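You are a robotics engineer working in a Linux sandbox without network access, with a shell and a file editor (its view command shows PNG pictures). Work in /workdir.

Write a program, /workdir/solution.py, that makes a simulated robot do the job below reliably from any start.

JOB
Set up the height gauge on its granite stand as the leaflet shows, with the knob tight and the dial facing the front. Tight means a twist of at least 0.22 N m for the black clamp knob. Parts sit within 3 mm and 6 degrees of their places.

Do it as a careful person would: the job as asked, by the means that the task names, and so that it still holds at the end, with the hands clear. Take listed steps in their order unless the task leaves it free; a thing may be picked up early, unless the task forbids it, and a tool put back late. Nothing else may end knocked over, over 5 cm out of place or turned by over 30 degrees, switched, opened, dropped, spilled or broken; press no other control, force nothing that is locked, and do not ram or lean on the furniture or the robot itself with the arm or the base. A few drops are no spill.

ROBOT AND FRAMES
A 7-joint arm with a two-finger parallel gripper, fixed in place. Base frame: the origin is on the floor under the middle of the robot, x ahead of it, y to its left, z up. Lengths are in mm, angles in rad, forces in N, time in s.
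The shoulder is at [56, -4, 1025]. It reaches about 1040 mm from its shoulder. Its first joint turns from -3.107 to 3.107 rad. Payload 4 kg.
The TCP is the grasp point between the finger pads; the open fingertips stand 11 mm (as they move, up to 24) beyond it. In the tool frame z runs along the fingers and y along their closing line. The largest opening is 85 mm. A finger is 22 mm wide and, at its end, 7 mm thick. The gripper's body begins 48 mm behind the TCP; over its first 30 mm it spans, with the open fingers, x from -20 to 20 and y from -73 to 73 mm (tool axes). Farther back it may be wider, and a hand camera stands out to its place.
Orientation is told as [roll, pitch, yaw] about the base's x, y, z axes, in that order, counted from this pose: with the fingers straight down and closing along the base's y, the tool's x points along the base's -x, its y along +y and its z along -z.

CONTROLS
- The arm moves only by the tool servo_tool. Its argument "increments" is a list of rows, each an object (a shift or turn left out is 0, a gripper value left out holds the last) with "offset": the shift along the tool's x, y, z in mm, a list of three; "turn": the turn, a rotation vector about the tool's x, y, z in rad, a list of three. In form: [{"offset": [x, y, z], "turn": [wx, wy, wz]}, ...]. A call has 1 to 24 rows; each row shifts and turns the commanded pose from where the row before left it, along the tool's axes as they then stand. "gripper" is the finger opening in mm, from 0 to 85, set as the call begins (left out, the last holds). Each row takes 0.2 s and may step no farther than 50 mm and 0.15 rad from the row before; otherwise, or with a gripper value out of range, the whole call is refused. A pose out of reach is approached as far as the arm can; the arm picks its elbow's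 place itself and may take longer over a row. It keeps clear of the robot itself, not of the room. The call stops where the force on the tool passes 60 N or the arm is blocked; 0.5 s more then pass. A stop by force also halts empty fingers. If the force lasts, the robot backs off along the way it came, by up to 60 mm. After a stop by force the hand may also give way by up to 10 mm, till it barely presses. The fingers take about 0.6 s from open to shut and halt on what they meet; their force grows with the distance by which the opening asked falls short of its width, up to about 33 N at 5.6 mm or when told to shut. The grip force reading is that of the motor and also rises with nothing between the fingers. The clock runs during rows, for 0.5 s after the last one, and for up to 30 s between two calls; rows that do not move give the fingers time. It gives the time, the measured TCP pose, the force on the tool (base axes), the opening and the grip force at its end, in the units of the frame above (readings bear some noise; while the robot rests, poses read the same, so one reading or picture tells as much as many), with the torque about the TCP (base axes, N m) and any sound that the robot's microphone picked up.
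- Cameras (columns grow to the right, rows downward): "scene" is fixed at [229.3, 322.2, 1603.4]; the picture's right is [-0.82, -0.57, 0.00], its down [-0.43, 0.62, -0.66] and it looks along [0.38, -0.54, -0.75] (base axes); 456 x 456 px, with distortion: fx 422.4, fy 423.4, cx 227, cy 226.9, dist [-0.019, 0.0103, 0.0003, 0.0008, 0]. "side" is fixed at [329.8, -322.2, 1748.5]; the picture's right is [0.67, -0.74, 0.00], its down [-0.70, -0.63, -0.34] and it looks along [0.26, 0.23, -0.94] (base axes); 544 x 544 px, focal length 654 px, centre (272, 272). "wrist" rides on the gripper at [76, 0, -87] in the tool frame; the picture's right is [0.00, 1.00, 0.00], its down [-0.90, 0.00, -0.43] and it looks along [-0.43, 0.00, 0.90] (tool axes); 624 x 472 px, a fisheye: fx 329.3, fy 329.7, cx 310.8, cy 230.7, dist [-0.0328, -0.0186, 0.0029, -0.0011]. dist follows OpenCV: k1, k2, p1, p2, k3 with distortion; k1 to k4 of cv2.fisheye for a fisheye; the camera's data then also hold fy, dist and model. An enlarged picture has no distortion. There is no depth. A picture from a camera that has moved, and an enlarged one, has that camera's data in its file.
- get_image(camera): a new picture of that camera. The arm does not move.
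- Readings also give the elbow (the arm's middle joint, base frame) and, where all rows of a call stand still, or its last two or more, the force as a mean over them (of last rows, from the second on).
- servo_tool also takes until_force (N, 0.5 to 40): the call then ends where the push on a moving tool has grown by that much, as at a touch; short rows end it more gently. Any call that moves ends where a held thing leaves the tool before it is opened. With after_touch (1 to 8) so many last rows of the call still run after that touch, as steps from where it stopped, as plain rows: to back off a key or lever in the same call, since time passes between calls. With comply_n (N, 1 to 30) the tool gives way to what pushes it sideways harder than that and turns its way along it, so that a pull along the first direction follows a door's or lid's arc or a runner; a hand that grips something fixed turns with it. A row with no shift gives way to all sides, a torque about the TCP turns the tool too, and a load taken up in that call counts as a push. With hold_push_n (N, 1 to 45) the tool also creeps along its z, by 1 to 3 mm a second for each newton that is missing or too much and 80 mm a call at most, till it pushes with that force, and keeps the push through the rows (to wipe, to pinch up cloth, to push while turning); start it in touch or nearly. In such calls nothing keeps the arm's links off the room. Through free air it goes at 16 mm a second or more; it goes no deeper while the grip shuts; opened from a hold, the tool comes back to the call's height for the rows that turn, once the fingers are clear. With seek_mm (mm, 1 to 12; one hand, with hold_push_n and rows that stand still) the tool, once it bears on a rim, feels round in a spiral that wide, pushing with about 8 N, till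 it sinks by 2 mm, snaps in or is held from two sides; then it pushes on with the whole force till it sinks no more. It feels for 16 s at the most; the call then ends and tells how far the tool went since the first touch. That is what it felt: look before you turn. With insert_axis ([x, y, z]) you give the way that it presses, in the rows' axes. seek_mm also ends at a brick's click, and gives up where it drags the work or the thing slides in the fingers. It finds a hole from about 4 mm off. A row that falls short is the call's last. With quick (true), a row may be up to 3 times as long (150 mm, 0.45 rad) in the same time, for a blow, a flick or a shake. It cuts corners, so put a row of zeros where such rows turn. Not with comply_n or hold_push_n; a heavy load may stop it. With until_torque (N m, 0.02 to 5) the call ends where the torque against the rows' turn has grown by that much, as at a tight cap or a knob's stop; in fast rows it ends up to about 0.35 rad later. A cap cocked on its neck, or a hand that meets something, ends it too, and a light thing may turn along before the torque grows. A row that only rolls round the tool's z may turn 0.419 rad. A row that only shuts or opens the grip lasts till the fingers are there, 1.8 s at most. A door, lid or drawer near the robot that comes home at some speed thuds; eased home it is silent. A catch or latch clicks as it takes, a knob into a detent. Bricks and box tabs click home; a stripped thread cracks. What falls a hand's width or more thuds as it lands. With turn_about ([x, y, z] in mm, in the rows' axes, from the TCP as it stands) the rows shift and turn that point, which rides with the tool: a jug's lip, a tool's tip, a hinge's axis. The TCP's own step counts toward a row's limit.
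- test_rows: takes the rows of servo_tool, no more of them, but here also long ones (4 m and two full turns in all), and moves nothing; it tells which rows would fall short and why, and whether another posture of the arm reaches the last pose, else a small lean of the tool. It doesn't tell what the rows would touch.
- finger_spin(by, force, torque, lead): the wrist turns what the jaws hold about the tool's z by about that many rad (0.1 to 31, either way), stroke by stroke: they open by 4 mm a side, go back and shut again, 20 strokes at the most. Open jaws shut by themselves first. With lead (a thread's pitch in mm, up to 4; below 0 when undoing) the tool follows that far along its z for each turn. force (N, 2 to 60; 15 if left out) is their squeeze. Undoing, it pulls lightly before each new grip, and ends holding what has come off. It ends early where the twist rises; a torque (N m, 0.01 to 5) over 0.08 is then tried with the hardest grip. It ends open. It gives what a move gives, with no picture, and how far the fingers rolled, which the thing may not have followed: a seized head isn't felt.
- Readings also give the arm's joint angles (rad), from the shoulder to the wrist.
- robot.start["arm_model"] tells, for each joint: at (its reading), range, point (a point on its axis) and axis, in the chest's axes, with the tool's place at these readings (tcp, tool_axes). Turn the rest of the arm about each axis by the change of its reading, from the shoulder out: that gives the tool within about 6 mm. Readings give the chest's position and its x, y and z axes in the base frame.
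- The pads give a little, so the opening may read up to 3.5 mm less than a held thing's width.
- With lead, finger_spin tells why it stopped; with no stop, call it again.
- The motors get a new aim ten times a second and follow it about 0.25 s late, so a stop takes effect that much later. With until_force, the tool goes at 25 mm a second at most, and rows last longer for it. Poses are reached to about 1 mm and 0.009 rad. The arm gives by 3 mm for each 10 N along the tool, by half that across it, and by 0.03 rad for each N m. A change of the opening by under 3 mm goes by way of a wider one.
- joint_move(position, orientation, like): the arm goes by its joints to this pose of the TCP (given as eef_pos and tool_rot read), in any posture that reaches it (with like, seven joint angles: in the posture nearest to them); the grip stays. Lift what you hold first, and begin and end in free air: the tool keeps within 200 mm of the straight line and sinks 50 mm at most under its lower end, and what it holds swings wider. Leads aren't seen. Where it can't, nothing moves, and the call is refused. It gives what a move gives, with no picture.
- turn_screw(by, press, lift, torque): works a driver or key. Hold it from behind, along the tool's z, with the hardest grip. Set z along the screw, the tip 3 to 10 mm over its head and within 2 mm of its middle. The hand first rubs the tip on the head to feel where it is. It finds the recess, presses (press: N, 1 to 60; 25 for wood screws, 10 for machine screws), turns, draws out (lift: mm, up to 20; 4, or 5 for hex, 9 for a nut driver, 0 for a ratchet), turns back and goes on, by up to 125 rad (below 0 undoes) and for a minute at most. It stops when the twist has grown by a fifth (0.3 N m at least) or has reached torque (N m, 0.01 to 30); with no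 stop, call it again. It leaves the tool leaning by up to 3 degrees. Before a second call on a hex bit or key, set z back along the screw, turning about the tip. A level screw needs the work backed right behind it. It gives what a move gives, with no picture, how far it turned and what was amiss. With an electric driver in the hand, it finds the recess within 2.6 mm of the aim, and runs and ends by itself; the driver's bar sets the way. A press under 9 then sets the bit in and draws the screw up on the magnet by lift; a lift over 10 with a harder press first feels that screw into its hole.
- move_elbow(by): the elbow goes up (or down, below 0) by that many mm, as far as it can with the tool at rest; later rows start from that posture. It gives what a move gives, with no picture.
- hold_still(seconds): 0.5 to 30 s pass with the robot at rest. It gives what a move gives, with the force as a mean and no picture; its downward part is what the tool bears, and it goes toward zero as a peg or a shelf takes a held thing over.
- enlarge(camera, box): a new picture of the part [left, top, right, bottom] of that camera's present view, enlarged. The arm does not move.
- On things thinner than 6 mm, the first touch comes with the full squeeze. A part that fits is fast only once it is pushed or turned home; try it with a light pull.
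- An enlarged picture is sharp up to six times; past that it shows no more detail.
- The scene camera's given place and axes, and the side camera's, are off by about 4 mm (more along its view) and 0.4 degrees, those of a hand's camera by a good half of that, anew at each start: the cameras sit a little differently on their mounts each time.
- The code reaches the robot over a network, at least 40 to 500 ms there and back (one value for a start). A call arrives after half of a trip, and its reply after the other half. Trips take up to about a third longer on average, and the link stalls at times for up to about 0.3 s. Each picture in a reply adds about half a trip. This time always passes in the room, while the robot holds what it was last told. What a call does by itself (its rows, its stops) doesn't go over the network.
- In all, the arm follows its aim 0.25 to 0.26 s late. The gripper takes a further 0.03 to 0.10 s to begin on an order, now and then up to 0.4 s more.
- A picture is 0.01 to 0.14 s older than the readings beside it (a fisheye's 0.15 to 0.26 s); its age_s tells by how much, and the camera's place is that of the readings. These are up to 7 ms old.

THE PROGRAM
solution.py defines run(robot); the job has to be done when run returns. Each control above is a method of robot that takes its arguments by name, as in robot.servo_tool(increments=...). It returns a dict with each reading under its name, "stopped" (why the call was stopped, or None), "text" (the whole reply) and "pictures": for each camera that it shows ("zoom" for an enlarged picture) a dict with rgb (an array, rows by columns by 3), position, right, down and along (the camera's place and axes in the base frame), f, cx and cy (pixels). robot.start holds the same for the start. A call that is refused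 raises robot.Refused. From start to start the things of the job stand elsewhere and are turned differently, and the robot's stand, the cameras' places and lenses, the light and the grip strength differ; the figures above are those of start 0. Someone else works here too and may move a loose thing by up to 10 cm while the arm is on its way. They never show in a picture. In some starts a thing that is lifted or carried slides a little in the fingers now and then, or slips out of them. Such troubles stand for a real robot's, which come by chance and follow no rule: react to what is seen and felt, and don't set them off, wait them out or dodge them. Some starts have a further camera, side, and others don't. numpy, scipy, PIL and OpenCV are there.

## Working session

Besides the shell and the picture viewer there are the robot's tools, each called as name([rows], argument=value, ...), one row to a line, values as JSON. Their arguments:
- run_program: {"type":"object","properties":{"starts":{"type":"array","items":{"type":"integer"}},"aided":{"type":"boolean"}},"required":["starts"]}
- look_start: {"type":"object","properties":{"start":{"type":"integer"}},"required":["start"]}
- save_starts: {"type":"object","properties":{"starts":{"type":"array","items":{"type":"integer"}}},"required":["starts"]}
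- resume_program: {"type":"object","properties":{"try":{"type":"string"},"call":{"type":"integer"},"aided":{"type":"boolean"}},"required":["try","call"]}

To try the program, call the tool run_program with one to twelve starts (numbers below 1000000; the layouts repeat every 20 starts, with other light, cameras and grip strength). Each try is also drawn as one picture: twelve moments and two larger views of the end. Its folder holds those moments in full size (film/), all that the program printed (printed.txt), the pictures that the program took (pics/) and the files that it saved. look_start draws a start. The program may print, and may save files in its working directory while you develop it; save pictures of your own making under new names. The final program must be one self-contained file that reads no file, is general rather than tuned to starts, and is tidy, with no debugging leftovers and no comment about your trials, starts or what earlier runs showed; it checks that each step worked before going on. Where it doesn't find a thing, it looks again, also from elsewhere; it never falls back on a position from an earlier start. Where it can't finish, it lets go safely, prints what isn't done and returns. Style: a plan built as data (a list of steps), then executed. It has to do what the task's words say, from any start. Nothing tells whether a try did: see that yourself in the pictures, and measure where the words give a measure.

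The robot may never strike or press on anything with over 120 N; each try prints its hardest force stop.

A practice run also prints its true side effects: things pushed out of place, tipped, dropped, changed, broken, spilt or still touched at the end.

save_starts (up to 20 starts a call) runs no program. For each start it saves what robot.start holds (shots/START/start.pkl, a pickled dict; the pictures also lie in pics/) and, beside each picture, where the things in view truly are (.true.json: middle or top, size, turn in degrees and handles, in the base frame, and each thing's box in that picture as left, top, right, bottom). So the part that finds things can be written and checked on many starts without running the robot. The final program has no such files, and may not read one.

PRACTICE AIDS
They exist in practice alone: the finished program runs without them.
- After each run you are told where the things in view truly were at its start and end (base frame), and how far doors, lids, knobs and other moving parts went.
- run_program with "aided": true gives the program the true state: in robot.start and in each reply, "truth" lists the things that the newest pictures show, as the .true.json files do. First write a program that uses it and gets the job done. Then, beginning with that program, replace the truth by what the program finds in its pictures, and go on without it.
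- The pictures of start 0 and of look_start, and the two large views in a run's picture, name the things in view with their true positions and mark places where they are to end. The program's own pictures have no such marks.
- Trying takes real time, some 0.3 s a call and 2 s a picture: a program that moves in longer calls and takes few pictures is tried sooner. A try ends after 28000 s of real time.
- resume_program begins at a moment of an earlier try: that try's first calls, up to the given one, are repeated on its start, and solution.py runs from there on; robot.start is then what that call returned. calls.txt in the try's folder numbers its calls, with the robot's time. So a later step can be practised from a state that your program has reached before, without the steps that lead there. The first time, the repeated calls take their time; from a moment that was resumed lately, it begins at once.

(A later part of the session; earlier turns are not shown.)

```bash
cd /workdir; cat /tmp/t27_0.txt /tmp/t27_1.txt; cat dev/sum.sh
```

```text
L0 [713. -92.] Sce anvi1ce slee1ce arm1ce knob1ce gaug1ce
L0 [713. -32.] Sce anvi1ce slee1ce arm1ce knob1ce gaug1ce
L4 [ 718. -119.] Sce anvi1ce slee1ce arm1ce knob1ce gaug1ce
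L4 [ 753. -129.] Sce anvi1ce slee1ce arm1ce knob1ce gaug1ce
L4 [ 718. -199.] Sce anvi1ce slee1ce arm1ce knob1ce gaug1ce
L4 [718. -59.] Sce anvi1ce slee1ce arm1ce knob1ce gaug1ce
L6 [763. -34.] Sce anvi1ce slee1ce arm1ce knob1ce gaug1ce
L6 [ 763. -114.] Sce anvi1ce slee1ce arm1ce knob1ce gaug1ce
L8 [699.  32.] Sce anvi1ce slee1ce arm1ce knob1ce gaug1ce
L8 [734.  22.] Sce anvi1ce slee1ce arm1ce knob1ce gaug1ce
L8 [699. -48.] Sce anvi1ce slee1ce arm1ce knob1ce gaug1ce
L8 [699.  92.] Sce anvi1ce slee1ce arm1ce knob1ce gaug1ce
L10 [757. -81.] Sce anvi1ce slee1ce arm!FAILce knob1ce gaug2ce
L10 [792. -91.] Sce anvi1ce slee1ce arm!FAILce knob1ce gaug2ce
L12 [561. -47.] Sce anvi1ce slee1ce arm1ce knob1ce gaug1ce
L14 [774.   6.] Sce anvi1ce slee1ce arm1ce knob1ce gaug1ce
L14 [809.  -4.] Sce anvi1ce slee1ce arm1ce knob1ce gaug1ce
L14 [774.  66.] Sce anvi1ce slee1ce arm1ce knob1ce gaug1ce
L16 [685.  27.] Sce anvi1ce slee1ce arm1ce knob1ce gaug1ce
L16 [720.  17.] Sce anvi1ce slee1ce arm1ce knob1ce gaug1ce
L18 [670.  76.] Sce anvi1ce slee1ce arm1ce knob1ce gaug1ce
L18 [705.  66.] Sce anvi1ce slee1ce arm1ce knob1ce gaug1ce
L18 [670.  -4.] Sce anvi1ce slee1ce arm1ce knob1ce gaug1ce
L18 [670. 136.] Sce anvi1ce slee1ce arm1ce knob1ce gaug1ce
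L1 [610.   6.] Sce anvi1ce slee1ce arm1ce knob1ce gaug1ce
L1 [610.  66.] Sce anvi1ce slee1ce arm1ce knob1ce gaug1ce
L5 [687. -85.] Sce anvi1ce slee1ce arm1ce knob1ce gaug1ce
L5 [722. -95.] Sce anvi1ce slee1ce arm1ce knob1ce gaug1ce
L5 [ 687. -165.] Sce anvi1ce slee1ce arm1ce knob1ce gaug1ce
L7 [630.   9.] Sce anvi1ce slee1ce arm1ce knob1ce gaug1ce
L7 [630.  69.] Sce anvi1ce slee1ce arm1ce knob1ce gaug1ce
L9 [723. -19.] Sce anvi1ce slee1ce arm1ce knob1ce gaug1ce
L9 [758. -29.] Sce anvi1ce slee1ce arm1ce knob1ce gaug1ce
L11 [731. -80.] Sce anvi1ce slee1ce arm1ce knob1ce gaug2ce
L11 [766. -90.] Sce anvi1ce slee1ce arm1ce knob1ce gaug2ce
L11 [731. -20.] Sce anvi1ce slee1ce arm1ce knob1ce gaug2ce
L13 [760. -85.] Sce anvi1ce slee1ce arm1ce knob1ce gaug3ce
L13 [795. -95.] Sce anvi!FAILce slee1ce arm1ce knob1ce gaug3ce
L15 [649.  56.] Sce anvi1ce slee1ce arm1ce knob1ce gaug1ce
L15 [649. -24.] Sce anvi1ce slee1ce arm1ce knob1ce gaug1ce
L15 [649. 116.] Sce anvi1ce slee1ce arm1ce knob1ce gaug1ce
L17 [683.  17.] Sce anvi1ce slee1ce arm1ce knob1ce gaug1ce
L17 [718.   7.] Sce anvi1ce slee1ce arm1ce knob1ce gaug1ce
L17 [683.  77.] Sce anvi1ce slee1ce arm1ce knob1ce gaug1ce
L19 [649. -89.] Sce anvi1ce slee1ce arm1ce knob1ce gaug1ce
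L19 [684. -99.] Sce anvi1ce slee1ce arm1ce knob1ce gaug1ce
#!/bin/bash
# sum.sh NNN : one summary per start
for d in /workdir/runs/$1_start*; do echo "== $(basename $d) $(tail -1 $d/log.txt | tr -s ' ')"; grep -a "PRINT\|TRUE\|Error\|FAILED\|>> feel\|>> put_down\|lower False" $d/log.txt | grep -av "TEXT\|is set up" | tr -s ' ' | cut -c1-${W:-150}; done
```

```bash
cd /workdir; cat dev/debug.py; head -50 runs/040_start273/calls.txt | tr '\n' ';'
```

```text
# ======== DEBUG WRAPPER (not part of the final program)
import time as _time, pickle as _pickle, traceback as _tb
from PIL import Image as _Image
np.set_printoptions(suppress=True, linewidth=200, precision=2)
_log = open('log.txt', 'w'); _S = dict(T={}, clock=0, n=0, pics=0, job=None, faults=[])
_N = {STAND:'granite gauge stand',ANVIL:'round anvil',ARM:'blue gauge arm',KNOB:'black clamp knob',DIAL:'dial gauge',SLEEVE:'brass height sleeve',HOLDER:'gauge holder',TILE:'anvil holder'}
_NN = {k.name: v for k, v in _N.items()}
def _L(*a): _print('%3d %6.1f' % (_S['n'], _S['clock']), *a, file=_log, flush=True)
_print = print
def print(*a, **k):
    _print(' '.join(map(str, a)).split(': ', 1)[-1][:40], **k); _L('PRINT', *a)
def _desc(th, pose):
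    if pose is None: return 'None'
    s = '%s yaw %.1f tilt %.1f' % (th.centre(pose), np.degrees(np.arctan2(pose[1,0], pose[0,0])), np.degrees(np.arccos(np.clip(pose[2,2], -1, 1))))
    t = _S['T'].get(_NN[th.name])
    if t: s += ' | true %s %s %s' % (t['centre'], t['yaw'], t['tilt'])
    return s
class _Robot:
    def __init__(s, r):
        s._r = r; s.start = r.start; s.Refused = r.Refused; s._take(r.start)
        if 'wrist' not in s.start.get('pictures', {}):
            s.start = dict(r.start); s.start.update(r.hold_still(seconds=0.5)); s.start['pictures'] = r.get_image(camera='wrist')['pictures']
    def _take(s, r):
        if r.get('truth'): _S['T'].update({t['name']: t for t in r['truth']})
        _S['clock'] = r.get('clock', _S['clock'])
    def __getattr__(s, name):
        f = getattr(s._r, name)
        def g(**k):
            if _S['n'] > _S.get('cap', 750): raise SystemError('call cap')
            r = f(**k); _S['n'] += 1; s._take(r)
            if name not in ('enlarge', 'get_image', 'hold_still') and 'eef_pos' in r:
                kk = {a: (len(b) if a == 'increments' else b) for a, b in k.items()}
                _L('   .', name[:6], *kk.items(), 'p', r['eef_pos'], 'F', r['contact_force'], 'T', r['wrist_torque'], 'w', r['gripper_width'], 'j', np.round(r['joint angles'], 1)[[0, 2, 4, 5]].tolist(), 'STOP' if r['stopped'] else '')
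                x = {a: b for a, b in r.items() if a not in ('pictures','truth','text','eef_pos','tool_rot','contact_force','wrist_torque','joint angles','elbow','chest position','chest axes','clock','stopped','gripper_width','grasp_force','mean force') and not a.startswith(('joints allow', 'stopped in'))}
                if x or (r['stopped'] and 'as was asked' not in r['stopped']): _L('   TEXT', x, (r['stopped'] or '')[:90])
            return r
        return g
def _draw(views, thing, pose, others, tag):
    ims = []
    for view in views:
        im = np.array(view.picture['rgb']).copy()
        if pose is not None:
            pts, n, g, seen = edge_gaps(view, thing, pose, 1.2, others)
            for p, ok in zip(view.project(pts), seen & (np.abs(g) < .45)): cv2.circle(im, (int(p[0]*16), int(p[1]*16)), 18, (0,255,0) if ok else (255,0,0), -1, cv2.LINE_AA, 4)
        ims.append(cv2.resize(im, (600, 600), interpolation=cv2.INTER_AREA))
    im = np.hstack(ims); name = 'f%03d_%s_%s' % (_S['n'], thing.name.split()[-1], tag)
    cv2.putText(im, name, (5, 20), 0, .7, (255, 255, 0), 2)
    _Image.fromarray(im).save(name + '.jpg', quality=85)
    if _S.get('dump') or tag == 'exa':
        S = lambda ss: [(s.pose, s.half, s.is_round) for s in ss]
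        _pickle.dump(dict(pictures=[v.picture for v in views], mount=views[0].lens.mount, mat=views[0].lens.mat, hands=[S(v.hand) for v in views], others=S(others), pose=pose, thing=thing.name, handpose=_S['job'].hand.pose, T=dict(_S['T']), args=_S.get('args')), open(name + '.pkl', 'wb'))
_recognise = recognise
def recognise(views, thing, spot, floors, others):
    t = _time.process_time(); fit = _recognise(views, thing, spot, floors, others); _S['args'] = spot, floors
    _L('recognise', thing.name, len(views), 'share %.2f merit %.2f' % (fit.share, fit.merit), _desc(thing, fit.pose), 'cpu %.1f' % (_time.process_time() - t)); _draw(views, thing, fit.pose, others, 'rec' if len(views) < 2 else 'exa')
    return fit
def _wrap(cls, name, after=None):
    f = getattr(cls, name)
    def g(self, *a, **k):
        t = _time.process_time()
        _L('>>', name, *[x.name if isinstance(x, Thing) else x for x in a if isinstance(x, (Thing, int, float))])
        try: r = f(self, *a, **k)
        except Exception as e:
            if not getattr(e, '_seen', 0): _L('!!', name, repr(e) if isinstance(e, Trouble) else 'Error ' + _tb.format_exc()[-900:]); e._seen = 1
            raise
        if after: _L('<<', name, after(self, a, r), 'cpu %.1f' % (_time.process_time() - t))
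        return r
    g.__name__ = name
    setattr(cls, name, g)
def _six(p): return '%s %s' % (p[:3, 3], np.degrees(rotation_vector(p)))
_measure = Finder.measure
def _dmeasure(self, thing, *a, **k):
    ok = _measure(self, thing, *a, **k); pose = self.poses[thing]; others = self.bench.solids(thing)
    sh = self.landmarks(thing); _L('fit' if ok else 'FIT FAILED', thing.name, '%.2f n %d' % edge_quality([self.view], sh, pose, others), _desc(thing, pose)); _draw([self.view], sh, pose, others, 'fit')
    return ok
Finder.measure = _dmeasure
_close = Camera.close_up
def _dclose(self, *a, **k): _S['view'] = _close(self, *a, **k); return _S['view']
Camera.close_up = _dclose
_ml = Finder.measure_load
def _measure_load(self):
    h = self.hand; b = h.load_pose; _ml(self); v = _S['view']; pose = self.camera.hand_at(v) @ h.load_pose
    _L('load' if h.load_pose is not b else 'LOAD FIT FAILED', '%.2f n %d' % edge_quality([v], h.load, pose), 'bite', h.bite(), 'change', place(h.load_pose, h.load.middle) - place(b, h.load.middle), np.degrees(rotation_vector(h.load_pose @ inverse(b))), _desc(h.load, pose)); _draw([v], h.load, pose, (), 'load')
Finder.measure_load = _measure_load
_wrap(Finder, 'calibrate', lambda s, a, r: 'mount %s bench %.2f %s' % (_six(s.camera.lens.mount), s.bench.height, _desc(STAND, s.poses[STAND])))
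_wrap(Job, 'push_free'); _wrap(Job, 'plan_push', lambda s, a, r: 'cost %.1f %s way %s %d' % (r.cost, s.hand.reach.coordinates(r.start), r.way, r.length))
_wrap(Job, 'plan_move', lambda s, a, r: 'NO MOVE' if not r.hold else 'cost %.2f w %d pick %s %s to %s %s' % (r.cost, r.hold.width, s.hand.reach.coordinates(r.start.pose @ r.hold.pose), np.array(s.hand.reach.posture(r.start.pose @ r.hold.pose)), r.end.heading, _desc(a[0], r.end.pose).split('|')[0]))
_wrap(Job, 'is_seated', lambda s, a, r: '%s %s' % (r, _six(inverse(s.finder.seat_of(a[0])) @ s.poses[a[0]])))
_settle = Hand.settle
def _dsettle(self, goal, *a, **k):
    n = _S['n']; pt = a[0] if a else UP * 0; e0 = place(self.pose, pt) - place(goal, pt); r = _settle(self, goal, *a, **k)
    _L('settled in', _S['n'] - n, 'from', e0, 'to', place(self.pose, pt) - place(goal, pt), np.degrees(rotation_vector(self.pose @ inverse(goal))), 'aim off', self.aim[:3, 3] - self.pose[:3, 3])
    return r
Hand.settle = _dsettle
for _n in ('centre_dial', 'grip', 'pick', 'insert', 'release', 'tighten', 'put_down', 'recover', 'let_go', 'hover', 'lift', 'fit', 'start', 'withdraw'): _wrap(Job, _n)
_wrap(Job, 'lower', lambda s, a, r: r)
for _n in ('hangs_on_column', 'search', 'find', 'examine', 'has_dropped_in', 'survey'): _wrap(Finder, _n)
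_wrap(Hand, 'straighten'); _wrap(Hand, 'feel')
PLAN = [(a, getattr(Job, b.__name__), *c) for a, b, *c in PLAN]
_init = Job.__init__
def _dinit(self, robot): _S['job'] = self; _init(self, robot)
Job.__init__ = _dinit
# fault injection: (part word, method after which the fingers open, nth time, extra rise, pitch)
_FAULTS = {}
def _fault(job, where):
    h = job.hand
    for f in _S['faults']:
        if h.load and f[0] in h.load.name and f[1] == where:
            _S['faults'].remove(f); _L('FAULT', f)
            if where == 'lift': h.follow(h.line_to(h.aim, h.reach.within(raised(turn(np.array(f[3]), h.aim[:3, 3]) @ h.aim, f[2]), 10)))
            else: h.follow(h.line_to(h.aim, h.reach.within(frame(f[2]) @ h.aim, 10)))
            h.step_through([h.aim] * 3, gripper=85.); h.step_through([h.aim] * 5, gripper=0.)
_lift, _hover = Job.lift, Job.hover
def _flift(self): _lift(self); _fault(self, 'lift')
def _fhover(self, station): r = _hover(self, station); _fault(self, 'hover'); return r
Job.lift, Job.hover = _flift, _fhover
_run = run
def run(robot):
    if _S.get('random'):
        rng = np.random.default_rng(int(abs(np.sum(np.array(robot.start['eef_pos']) * [1e5, 1e3, 10]) + robot.start['pictures']['wrist']['rgb'].sum())))
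        for w in rng.choice(_S.get('parts', ['anvil', 'sleeve', 'arm', 'knob', 'dial']), _S['random'], replace=False):
            a = rng.uniform(0, 2 * PI); d = np.array([np.cos(a), np.sin(a), 0])
            if rng.random() < _S.get('p_lift', .5): _S['faults'].append((str(w), 'lift', int(rng.uniform(40, 100)), np.round(d * rng.uniform(0.2, 0.7), 2).tolist()))
            else: _S['faults'].append((str(w), 'hover', np.round(d * rng.uniform(0, 70)).tolist()))
        _L('FAULTS', _S['faults'])
    try: _run(_Robot(robot))
    except Exception:
        _L(_tb.format_exc()); _print(_tb.format_exc()[-60:])
    j = _S['job']; T = _S['T']
    if T.get(_N[STAND]):
        st = frame(T[_N[STAND]]['centre']) @ turn(UP * np.radians(T[_N[STAND]]['yaw'])) @ shift(z=-91); out = []
        for th in SEATS:
            t = T.get(_N[th])
            if t: out.append('%s %s t%d%s' % (th.name.split()[-1][:5], np.round(place(inverse(st), np.array(t['centre'])) - th.centre(SEATS[th].pose)).astype(int).tolist(), t['tilt'], '' if th.is_round else ' y%d' % np.degrees(wrap(np.radians(t['yaw'] - T[_N[STAND]]['yaw'])))))
        _L('TRUE', *out)
    for th in (ANVIL, SLEEVE, ARM, KNOB, DIAL):
        try: _L('END', th.name, _six(inverse(j.finder.seat_of(th)) @ j.poses[th]))
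        except KeyError: pass
    _L('cpu', _time.process_time())
_grips = Station.grips
def _lgrips(self, hold):
    c, g = _grips(self, hold)
    if _S.get('lean') and self.limits == ACROSS_AXIS: k = g[:, 2, 2] > -np.cos(_S['lean']); return c[k], g[k]
    return c, g
Station.grips = _lgrips
_kl = Job.knob_limits
Job.knob_limits = lambda self: ACROSS_AXIS if _S.get('lean') else _kl(self)
_ov = Finder.overview
def _dov(self, lookout):
    o = _ov(self, lookout); b = self.bench; S = lambda ss: [(s.pose, s.half, s.is_round) for s in ss]
    if _S['n'] > 45: _pickle.dump(dict(picture=o.view.picture, mount=o.view.lens.mount, mat=o.view.lens.mat, hand=S(o.view.hand), poses={t.name: p for t, p in b.poses.items()}, last={t.name: p for t, p in b.last_seen.items()}, height=b.height, T=dict(_S['T'])), open('f%03d_ov.pkl' % _S['n'], 'wb'))
    return o
Finder.overview = _dov
1 1.6 s servo_tool;2 9.5 s joint_move;3 10.7 s servo_tool;4 12.9 s servo_tool;5 13.9 s hold_still;6 14.0 s get_image;7 14.7 s enlarge;8 15.6 s enlarge;9 16.5 s enlarge;10 17.7 s enlarge;11 18.9 s enlarge;12 20.2 s enlarge;13 22.0 s enlarge;14 28.3 s enlarge;15 36.1 s servo_tool;16 37.2 s hold_still;17 37.2 s get_image;18 42.6 s servo_tool;19 43.7 s hold_still;20 43.7 s get_image;21 48.6 s servo_tool;22 49.6 s hold_still;23 49.7 s enlarge;24 54.9 s servo_tool;25 56.0 s hold_still;26 56.0 s enlarge;27 61.5 s servo_tool;28 62.6 s hold_still;29 62.7 s enlarge;30 64.2 s servo_tool;31 66.0 s servo_tool;32 68.2 s servo_tool;33 69.3 s hold_still;34 69.4 s get_image;35 70.4 s enlarge;36 72.7 s servo_tool;37 73.8 s hold_still;38 73.9 s enlarge;39 79.1 s servo_tool;40 80.2 s hold_still;41 80.3 s enlarge;42 85.5 s servo_tool;43 86.6 s hold_still;44 86.6 s enlarge;45 89.3 s servo_tool;46 90.3 s hold_still;47 90.4 s enlarge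;48 95.8 s servo_tool;49 96.9 s hold_still;50 97.0 s enlarge;
```

```bash
cd /workdir; cat src/e_grips.py
```

```text
# ---------------------------------------------------------------- choosing grips

FINGER_ROOM, APPROACH = 18, 55
# limits of a Station
ANYHOW, ASLANT, ON_AXIS, ACROSS_AXIS = (1.25, 0.35, 60), (1.25, 0.85, 60), (0.06, 0.06, 2), (0.6, 0.06, 2)

Move = namedtuple("Move", "cost hold start end")
NO_MOVE = Move(np.inf, None, None, None)

STANDOFF, PUSH_LENGTHS, PUSH_LEANS = 5, range(20, 141, 24), (0, -0.25, 0.25, -0.55, 0.55)
Push = namedtuple("Push", "cost start way length")  # start: the hand, STANDOFF behind the part


@functools.cache
def holds_of(part):
    """All the ways to have the part between the fingers."""
    holds = []
    for rank, (grip, width, bites) in enumerate(part.grips):
        palm = hand_skin(min(width + FINGER_ROOM, 85))
        palm = palm[palm[:, 2] < -44]
        for lean, (depth, aside) in itertools.product(np.arange(48) * PI / 24, bites):
            pose = grip @ turn(Y * lean) @ FINGERS_DOWN @ shift(aside, 0, depth - fingertip(width))
            skin = place(inverse(pose), part.skin)
            if (min(solid.distance(place(pose, palm)).min() for solid in part.solids) > 3
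                    and min(solid.distance(skin).min() for solid in finger_solids(width + 1)) > 0):
                holds.append(Hold(0.4 * rank + 0.25 * (bites[0][0] - depth + abs(aside)), width, pose))
    return holds


class Station:
    """A pose at which a part may be taken or left, and what each hold costs there.

    limits bound the tilt of the fingers, the tilt of their closing line, and how
    far the pads are beside the part's middle.  A station in the part's seat has a
    heading, counted from the right one.  afterwards is where the part ends if left here.
    """

    def __init__(self, hand, part, pose, limits=ANYHOW, heading=None):
        self.hand, self.part, self.pose, self.limits, self.heading = hand, part, pose, limits, heading
        self.lift, self.efforts, self.afterwards = hand.bench.way_out(part, pose), {}, self
        count = 24 if part.is_round else 1
        self.spun = np.array([pose @ turn(UP * 2 * PI * k / count) for k in range(count)])
        self.least = np.array([self.grips(hold)[0].min(initial=np.inf) for hold in holds_of(part)])

    def grips(self, hold):
        """The poses of the hand that a hold allows here, each with a cost that leaves out reach and room."""
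        grips = self.spun @ hold.pose
        leans, slants = np.arccos(np.clip(-grips[:, 2, 2], -1, 1)), np.abs(grips[:, 2, 1])
        pads = grips[:, :3, 3] + grips[:, :3, 2] * (fingertip(hold.width) - 8)
        levers = np.linalg.norm((pads - self.part.centre(self.pose))[:, :2], axis=1)
        allowed = (np.c_[leans, slants, levers] < self.limits).all(1)
        return (hold.cost / 2 + 2 * leans + 5 * leans ** 3 + 10 * slants + levers / 15)[allowed], grips[allowed]

    def rate(self, hold, margin=0.0):
        """The whole cost of a hold here, and the hand in the part's frame."""
        reach, best = self.hand.reach, (np.inf, None)
        options = [(cost + max(reach.strain(grip), reach.strain(raised(grip, self.lift))), grip)
                   for cost, grip in zip(*self.grips(hold))]
        for cost, grip in sorted(options, key=lambda option: option[0]):
            if cost < best[0] and (total := cost + self.crowding(grip, hold.width, margin)) < best[0]:
                best = total, inverse(self.pose) @ grip
        return best

    def effort(self, index):
        if index not in self.efforts:
            self.efforts[index] = self.rate(holds_of(self.part)[index], margin=1.2)
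        return self.efforts[index]

    def has_grip(self):
        return any(self.effort(index)[0] < np.inf for index in np.argsort(self.least))

    def crowding(self, grip, width, margin):
        """A cost for the hand's nearness to other things as it comes, grips and lifts; infinite within the margin."""
        bench, away = self.hand.bench, self.hand.reach.within(backed(grip, APPROACH), 3)
        points = np.vstack([hand_skin(min(width + FINGER_ROOM, 85)), hand_skin(width)])
        tips, gap = points[:, 2] > -12, 40
        if place(grip, points)[:, 2].min() < bench.height + margin:
            return np.inf
        for pose in (grip, backed(grip, APPROACH / 2), away, raised(grip, self.lift)):
            gap = min(gap, bench.gap(place(pose, points[~tips]), self.part))
            if min(gap - 1, bench.gap(place(pose, points[tips]), self.part)) < margin:
                return np.inf
        return 4 * ramp(gap, 20, 2)


def link(start, end):
    """The easiest move of a part from one station to another in one grip."""
    best, bounds = NO_MOVE, start.least + end.least
    for index in np.argsort(bounds):
        if bounds[index] >= best.cost:
            break
        pick_cost, pick = start.effort(index)
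        if pick_cost + end.least[index] < best.cost and (cost := pick_cost + end.effort(index)[0]) < best.cost:
            best = Move(cost, holds_of(start.part)[index]._replace(pose=pick), start, end)
    return best


def first_move(starts, goal, make_stations):
    """The first move on the shortest way from one of the starts to the goal, by way of other stations if need be."""
    def onward(origins):
        moves = [(link(origin, station), cost) for origin in origins for cost, station in reached]
        return min((move._replace(cost=move.cost + cost) for move, cost in moves), key=lambda move: move.cost)

    reached, others = [(0, goal)], None
    while reached and any(start.has_grip() for start in starts):
        move = onward(starts)
        if move.hold:
            return move
        others = make_stations() if others is None else others
        costs = [(onward([station.afterwards]).cost, station) for station in others]
        reached = [(cost, station) for cost, station in costs if cost < np.inf]
        others = [station for cost, station in costs if cost == np.inf]
    return NO_MOVE


def pushes(hand, part, pose):
    """The ways to push a part along the mat; a long part is pushed square to an end or a side."""
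    bench, skin, centre = hand.bench, place(pose, part.skin), part.centre(pose)
    closest, level = min(bench.gap(skin, part), 3) - 1.5, min(pose[:3, :3].T, key=lambda axis: abs(axis[2]))
    for heading in np.arange(0, 2 * PI, PI / 2 if part.radius > 40 else PI / 8):
        lane = shift(*centre[:2], bench.height) @ turn(UP * (heading + np.arctan2(level[1], level[0])))
        local, way = place(inverse(lane), skin), lane[:3, 0]
        lane = lane @ shift(x=local[np.abs(local[:, 1]) < 11, 0].min())
        for length in PUSH_LENGTHS:
            gap = bench.gap(skin + way * length, part)
            if gap < closest or not bench.is_on_mat(centre + way * length):
                break
            cost, start = pusher(hand, part, lane, np.abs(local[:, 1:]).max(0), length)
            if start is None:
                break
            yield Push(cost + abs(length - 70) / 50 + 3 * ramp(gap, 35, 0), start, way, length)


def pusher(hand, part, lane, extent, length):
    """The cost and the pose of the easiest start for the shut fingers, to push a part along the x of a lane.
    The part begins at the lane's origin; its extent is that to each side, and upward."""
    bench, fingers, options = hand.bench, hand_skin(0), []
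    for side, ahead, yaw, aside in itertools.product(PUSH_LEANS, PUSH_LEANS, np.arange(4) * PI / 2, (0, -6, 6)):
        pose = hand_pose(np.array([0, aside, 0, side, ahead, yaw])) @ shift(z=-fingertip(0))
        points = place(pose, fingers)
        rise = 4 - points[:, 2].min()
        front = points[(np.abs(points + UP * rise)[:, 1:] < extent).all(1), 0].max(initial=0)
        start = lane @ shift(x=-STANDOFF - front, z=rise) @ pose
        strain = max(hand.reach.strain(frame(lane[:3, 0] * gone) @ start) for gone in (0, STANDOFF + length))
        options.append((strain + 4 * np.hypot(side, ahead) + abs(aside) / 4 + abs(np.sin(yaw - PI / 2)), start))
    for cost, start in sorted(options, key=lambda option: option[0]):
        shifts = [lane[:3, 0] * gone for gone in np.linspace(0, STANDOFF + length, 10)] + [UP * 20, UP * APPROACH]
        if cost < np.inf and all(bench.gap(place(start, fingers) + step, part) > 2.5 for step in shifts):
            return cost, start
    return np.inf, None
```

resume_program(try="runs/040_start273", call=34)

```text
start 273: the program ran to its end; ended at 3342 s after 751 calls; force stops 0; side effects: none; picture: runs/042_start273/film.png
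truly, at the start (base frame, mm): granite gauge stand middle [700.0, -95.0, 831.0], turned 90.0 degrees; round anvil middle [750.0, 27.0, 752.0], turned -52.0 degrees; brass height sleeve middle [668.0, 104.0, 794.0], turned 107.0 degrees; blue gauge arm middle [559.0, -224.0, 752.0], turned 81.0 degrees; dial gauge middle [744.0, -244.0, 801.0], turned -115.0 degrees; black clamp knob middle [656.0, -308.0, 751.0], turned 50.0 degrees; anvil holder middle [570.0, 40.0, 747.0], turned -90.0 degrees; gauge holder middle [744.0, -245.0, 764.0], turned -115.0 degrees
truly, at the end (base frame, mm): granite gauge stand middle [759.0, -81.0, 831.0], turned 92.0 degrees; round anvil middle [789.0, -80.0, 780.0], turned 5.0 degrees; brass height sleeve middle [724.0, -82.0, 832.0], turned 86.0 degrees; blue gauge arm middle [755.0, -81.0, 898.0], turned 91.0 degrees; dial gauge middle [768.0, -70.0, 947.0], turned 70.0 degrees; black clamp knob middle [724.0, -82.0, 921.0], turned 81.0 degrees; leaflet middle [941.0, -75.0, 873.0], turned -98.0 degrees; gauge holder middle [743.0, -246.0, 764.0], turned -115.0 degrees; anvil holder middle [570.0, 40.0, 747.0], turned -90.0 degrees
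the dial gauge is not found
the dial gauge is not found
the dial gauge is not found
        ^^^^^^^^^^^^^^^^^^^^^^^^^^^^^
SystemError: call cap
```

```bash
cd /workdir; grep -an "fit dial\|PRINT\|!!\|plan_move\|lower\|load \|LOAD\|>> pick\|>> put_down\|is_seated\|FIT FAILED\|>> search\|>> feel" runs/042_start273/log.txt | tr -s ' ' | cut -c1-220 | awk '/fit dial/{p=1} p' | head -70
```

```text
267:202 589.7 >> fit dial gauge
271:206 601.9 fit dial gauge 0.78 n 227 [ 743.29 -244.32 801.33] yaw -114.7 tilt 0.1
272:206 601.9 >> is_seated dial gauge 0
273:206 601.9 << is_seated False [-163.63 49.84 -122.37] [ 0.06 -0.17 153.89] cpu 0.0
274:206 601.9 >> plan_move dial gauge
275:206 601.9 << plan_move cost 12.92 w 56 pick [ 733.84 -239.98 829.32 -0.16 -0.36 2.71] [604.32 0.07 0.62 -0.16] to 2.0943951023931953 [788.54 -79.89 923.9 ] yaw -148.6 tilt 0.1 cpu 12.2
276:206 601.9 >> pick dial gauge
280:210 621.7 fit dial gauge 0.85 n 186 [ 743.24 -244.58 801.27] yaw -114.9 tilt 0.0
288:216 631.5 load 0.84 n 197 bite 12 change [0.59 0.08 0.17] [-0.01 -0. -0.06] [ 744.6 -244.72 846.2 ] yaw -114.9 tilt 0.2
293:220 640.9 load 0.80 n 190 bite 12 change [-0.01 0.1 0.01] [-0.07 -0.02 -0.06] [788.37 -78.92 999.93] yaw -148.4 tilt 0.3
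296:222 640.9 >> lower dial gauge 46
307:229 652.7 << lower True cpu 0.0
317:237 666.0 fit dial gauge 0.80 n 224 [788.84 -79.27 923.49] yaw -148.6 tilt 0.4
318:237 666.0 >> is_seated dial gauge 0
319:237 666.0 << is_seated False [ 0.05 0.4 -0.43] [ -0.31 -0.29 120.03] cpu 0.0
320:237 666.0 >> plan_move dial gauge
321:237 666.0 << plan_move cost 9.11 w 19 pick [783.94 -82.98 956.12 0.28 -0.45 3.69] [645.84 0.46 0.98 1.02] to 0.5235987755982988 [789.87 -79.47 923.92] yaw 121.3 tilt 0.1 cpu 10.5
322:237 666.0 >> pick dial gauge
326:241 682.5 fit dial gauge 0.78 n 159 [788.36 -79.62 923.36] yaw -149.0 tilt 1.0
336:249 693.5 load 0.79 n 139 bite 34 change [0.12 0.23 0.21] [-0.02 -0.01 0.08] [788.72 -79.42 969.28] yaw -148.8 tilt 0.9
342:254 706.6 load 0.84 n 160 bite 34 change [ 0.1 -0.07 0.39] [0.07 0.92 0.42] [ 789.81 -79.73 1000.04] yaw 120.8 tilt 1.2
344:256 706.6 FIT FAILED blue arm 0.47 n 14 [755.65 -80.54 898.11] yaw 91.4 tilt 0.1
345:256 706.6 >> lower dial gauge 46
358:265 720.1 << lower True cpu 0.0
369:274 734.8 fit dial gauge 0.88 n 198 [789.34 -79.82 923.62] yaw 121.6 tilt 0.4
370:274 734.8 >> is_seated dial gauge 0
371:274 734.8 << is_seated False [-0.35 0.8 -0.3 ] [-0.06 -0.34 30.26] cpu 0.0
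372:274 734.8 >> plan_move dial gauge
373:274 734.8 << plan_move cost 4.92 w 56 pick [791.37 -78.77 951.61 0.21 -0.33 3.69] [680.43 0.3 1.17 0.86] to 0.0 [790.21 -79.69 923.92] yaw 91.4 tilt 0.1 cpu 0.2
374:274 734.8 >> pick dial gauge
378:278 740.9 fit dial gauge 0.76 n 201 [789.59 -79.45 923.94] yaw 121.6 tilt 0.1
388:286 752.2 load 0.77 n 230 bite 11 change [-3.07 -0.5 0.95] [ 1.66 -3.61 1.17] [788.53 -80.76 967.14] yaw 121.4 tilt 3.9
393:290 760.0 load 0.76 n 226 bite 11 change [-0.02 0.04 0.1 ] [-0.01 -0.02 -0. ] [ 789.78 -78.89 1000.42] yaw 91.4 tilt 0.1
396:292 760.0 >> lower dial gauge 46
403:296 766.9 << lower False cpu 0.0
408:300 770.7 load 0.78 n 232 bite 11 change [-0.04 -0.02 -0.03] [-0.02 -0.04 -0. ] [ 788.87 -80.06 1002.79] yaw 91.4 tilt 0.3
411:302 770.7 >> lower dial gauge 46
423:311 781.4 << lower False cpu 0.0
428:315 785.5 load 0.80 n 234 bite 11 change [-0.19 0.03 -0.55] [ 0.08 -1.5 -0.18] [ 789.13 -79.53 1000.51] yaw 91.5 tilt 1.6
431:317 785.5 >> lower dial gauge 46
437:320 791.6 << lower False cpu 0.0
442:324 795.6 load 0.82 n 238 bite 11 change [-0.2 -0.05 -0.24] [-0.04 -0.97 0.1 ] [789.82 -79.97 999.87] yaw 90.9 tilt 1.0
445:326 795.6 >> lower dial gauge 46
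455:333 804.8 << lower False cpu 0.0
460:337 808.6 load 0.74 n 215 bite 11 change [ 0.21 -0. -0.03] [-0.03 -0.18 0.02] [790.1 -79.91 999.13] yaw 91.4 tilt 0.1
463:339 808.6 >> lower dial gauge 46
470:343 815.6 << lower False cpu 0.0
473:344 816.6 >> put_down
482:350 826.7 FIT FAILED dial gauge 0.18 n 54 [790.33 -79.26 961.87] yaw 91.4 tilt 0.2
489:358 845.5 >> search dial gauge
492:361 877.2 FIT FAILED dial gauge 0.24 n 61 [789.66 -79.75 923.79] yaw 91.0 tilt 0.2
578:490 1669.2 !! search Trouble('the dial gauge is not found')
579:490 1669.2 PRINT put the dial gauge into the arm, facing the front: the dial gauge is not found
581:490 1669.2 >> fit dial gauge
583:490 1669.2 >> search dial gauge
586:493 1696.4 FIT FAILED dial gauge 0.22 n 58 [789.66 -79.75 923.79] yaw 91.0 tilt 0.2
664:610 2424.1 !! search Trouble('the dial gauge is not found')
665:610 2424.1 PRINT put the dial gauge into the arm, facing the front: the dial gauge is not found
667:610 2424.1 >> fit dial gauge
669:610 2424.1 >> search dial gauge
672:613 2454.3 FIT FAILED dial gauge 0.22 n 58 [789.66 -79.75 923.79] yaw 91.0 tilt 0.2
761:747 3312.1 !! search Trouble('the dial gauge is not found')
762:747 3312.1 PRINT put the dial gauge into the arm, facing the front: the dial gauge is not found
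765:748 3333.2 >> fit dial gauge
767:748 3333.2 >> search dial gauge
772:751 3342.4 !! has_dropped_in Error sure
```

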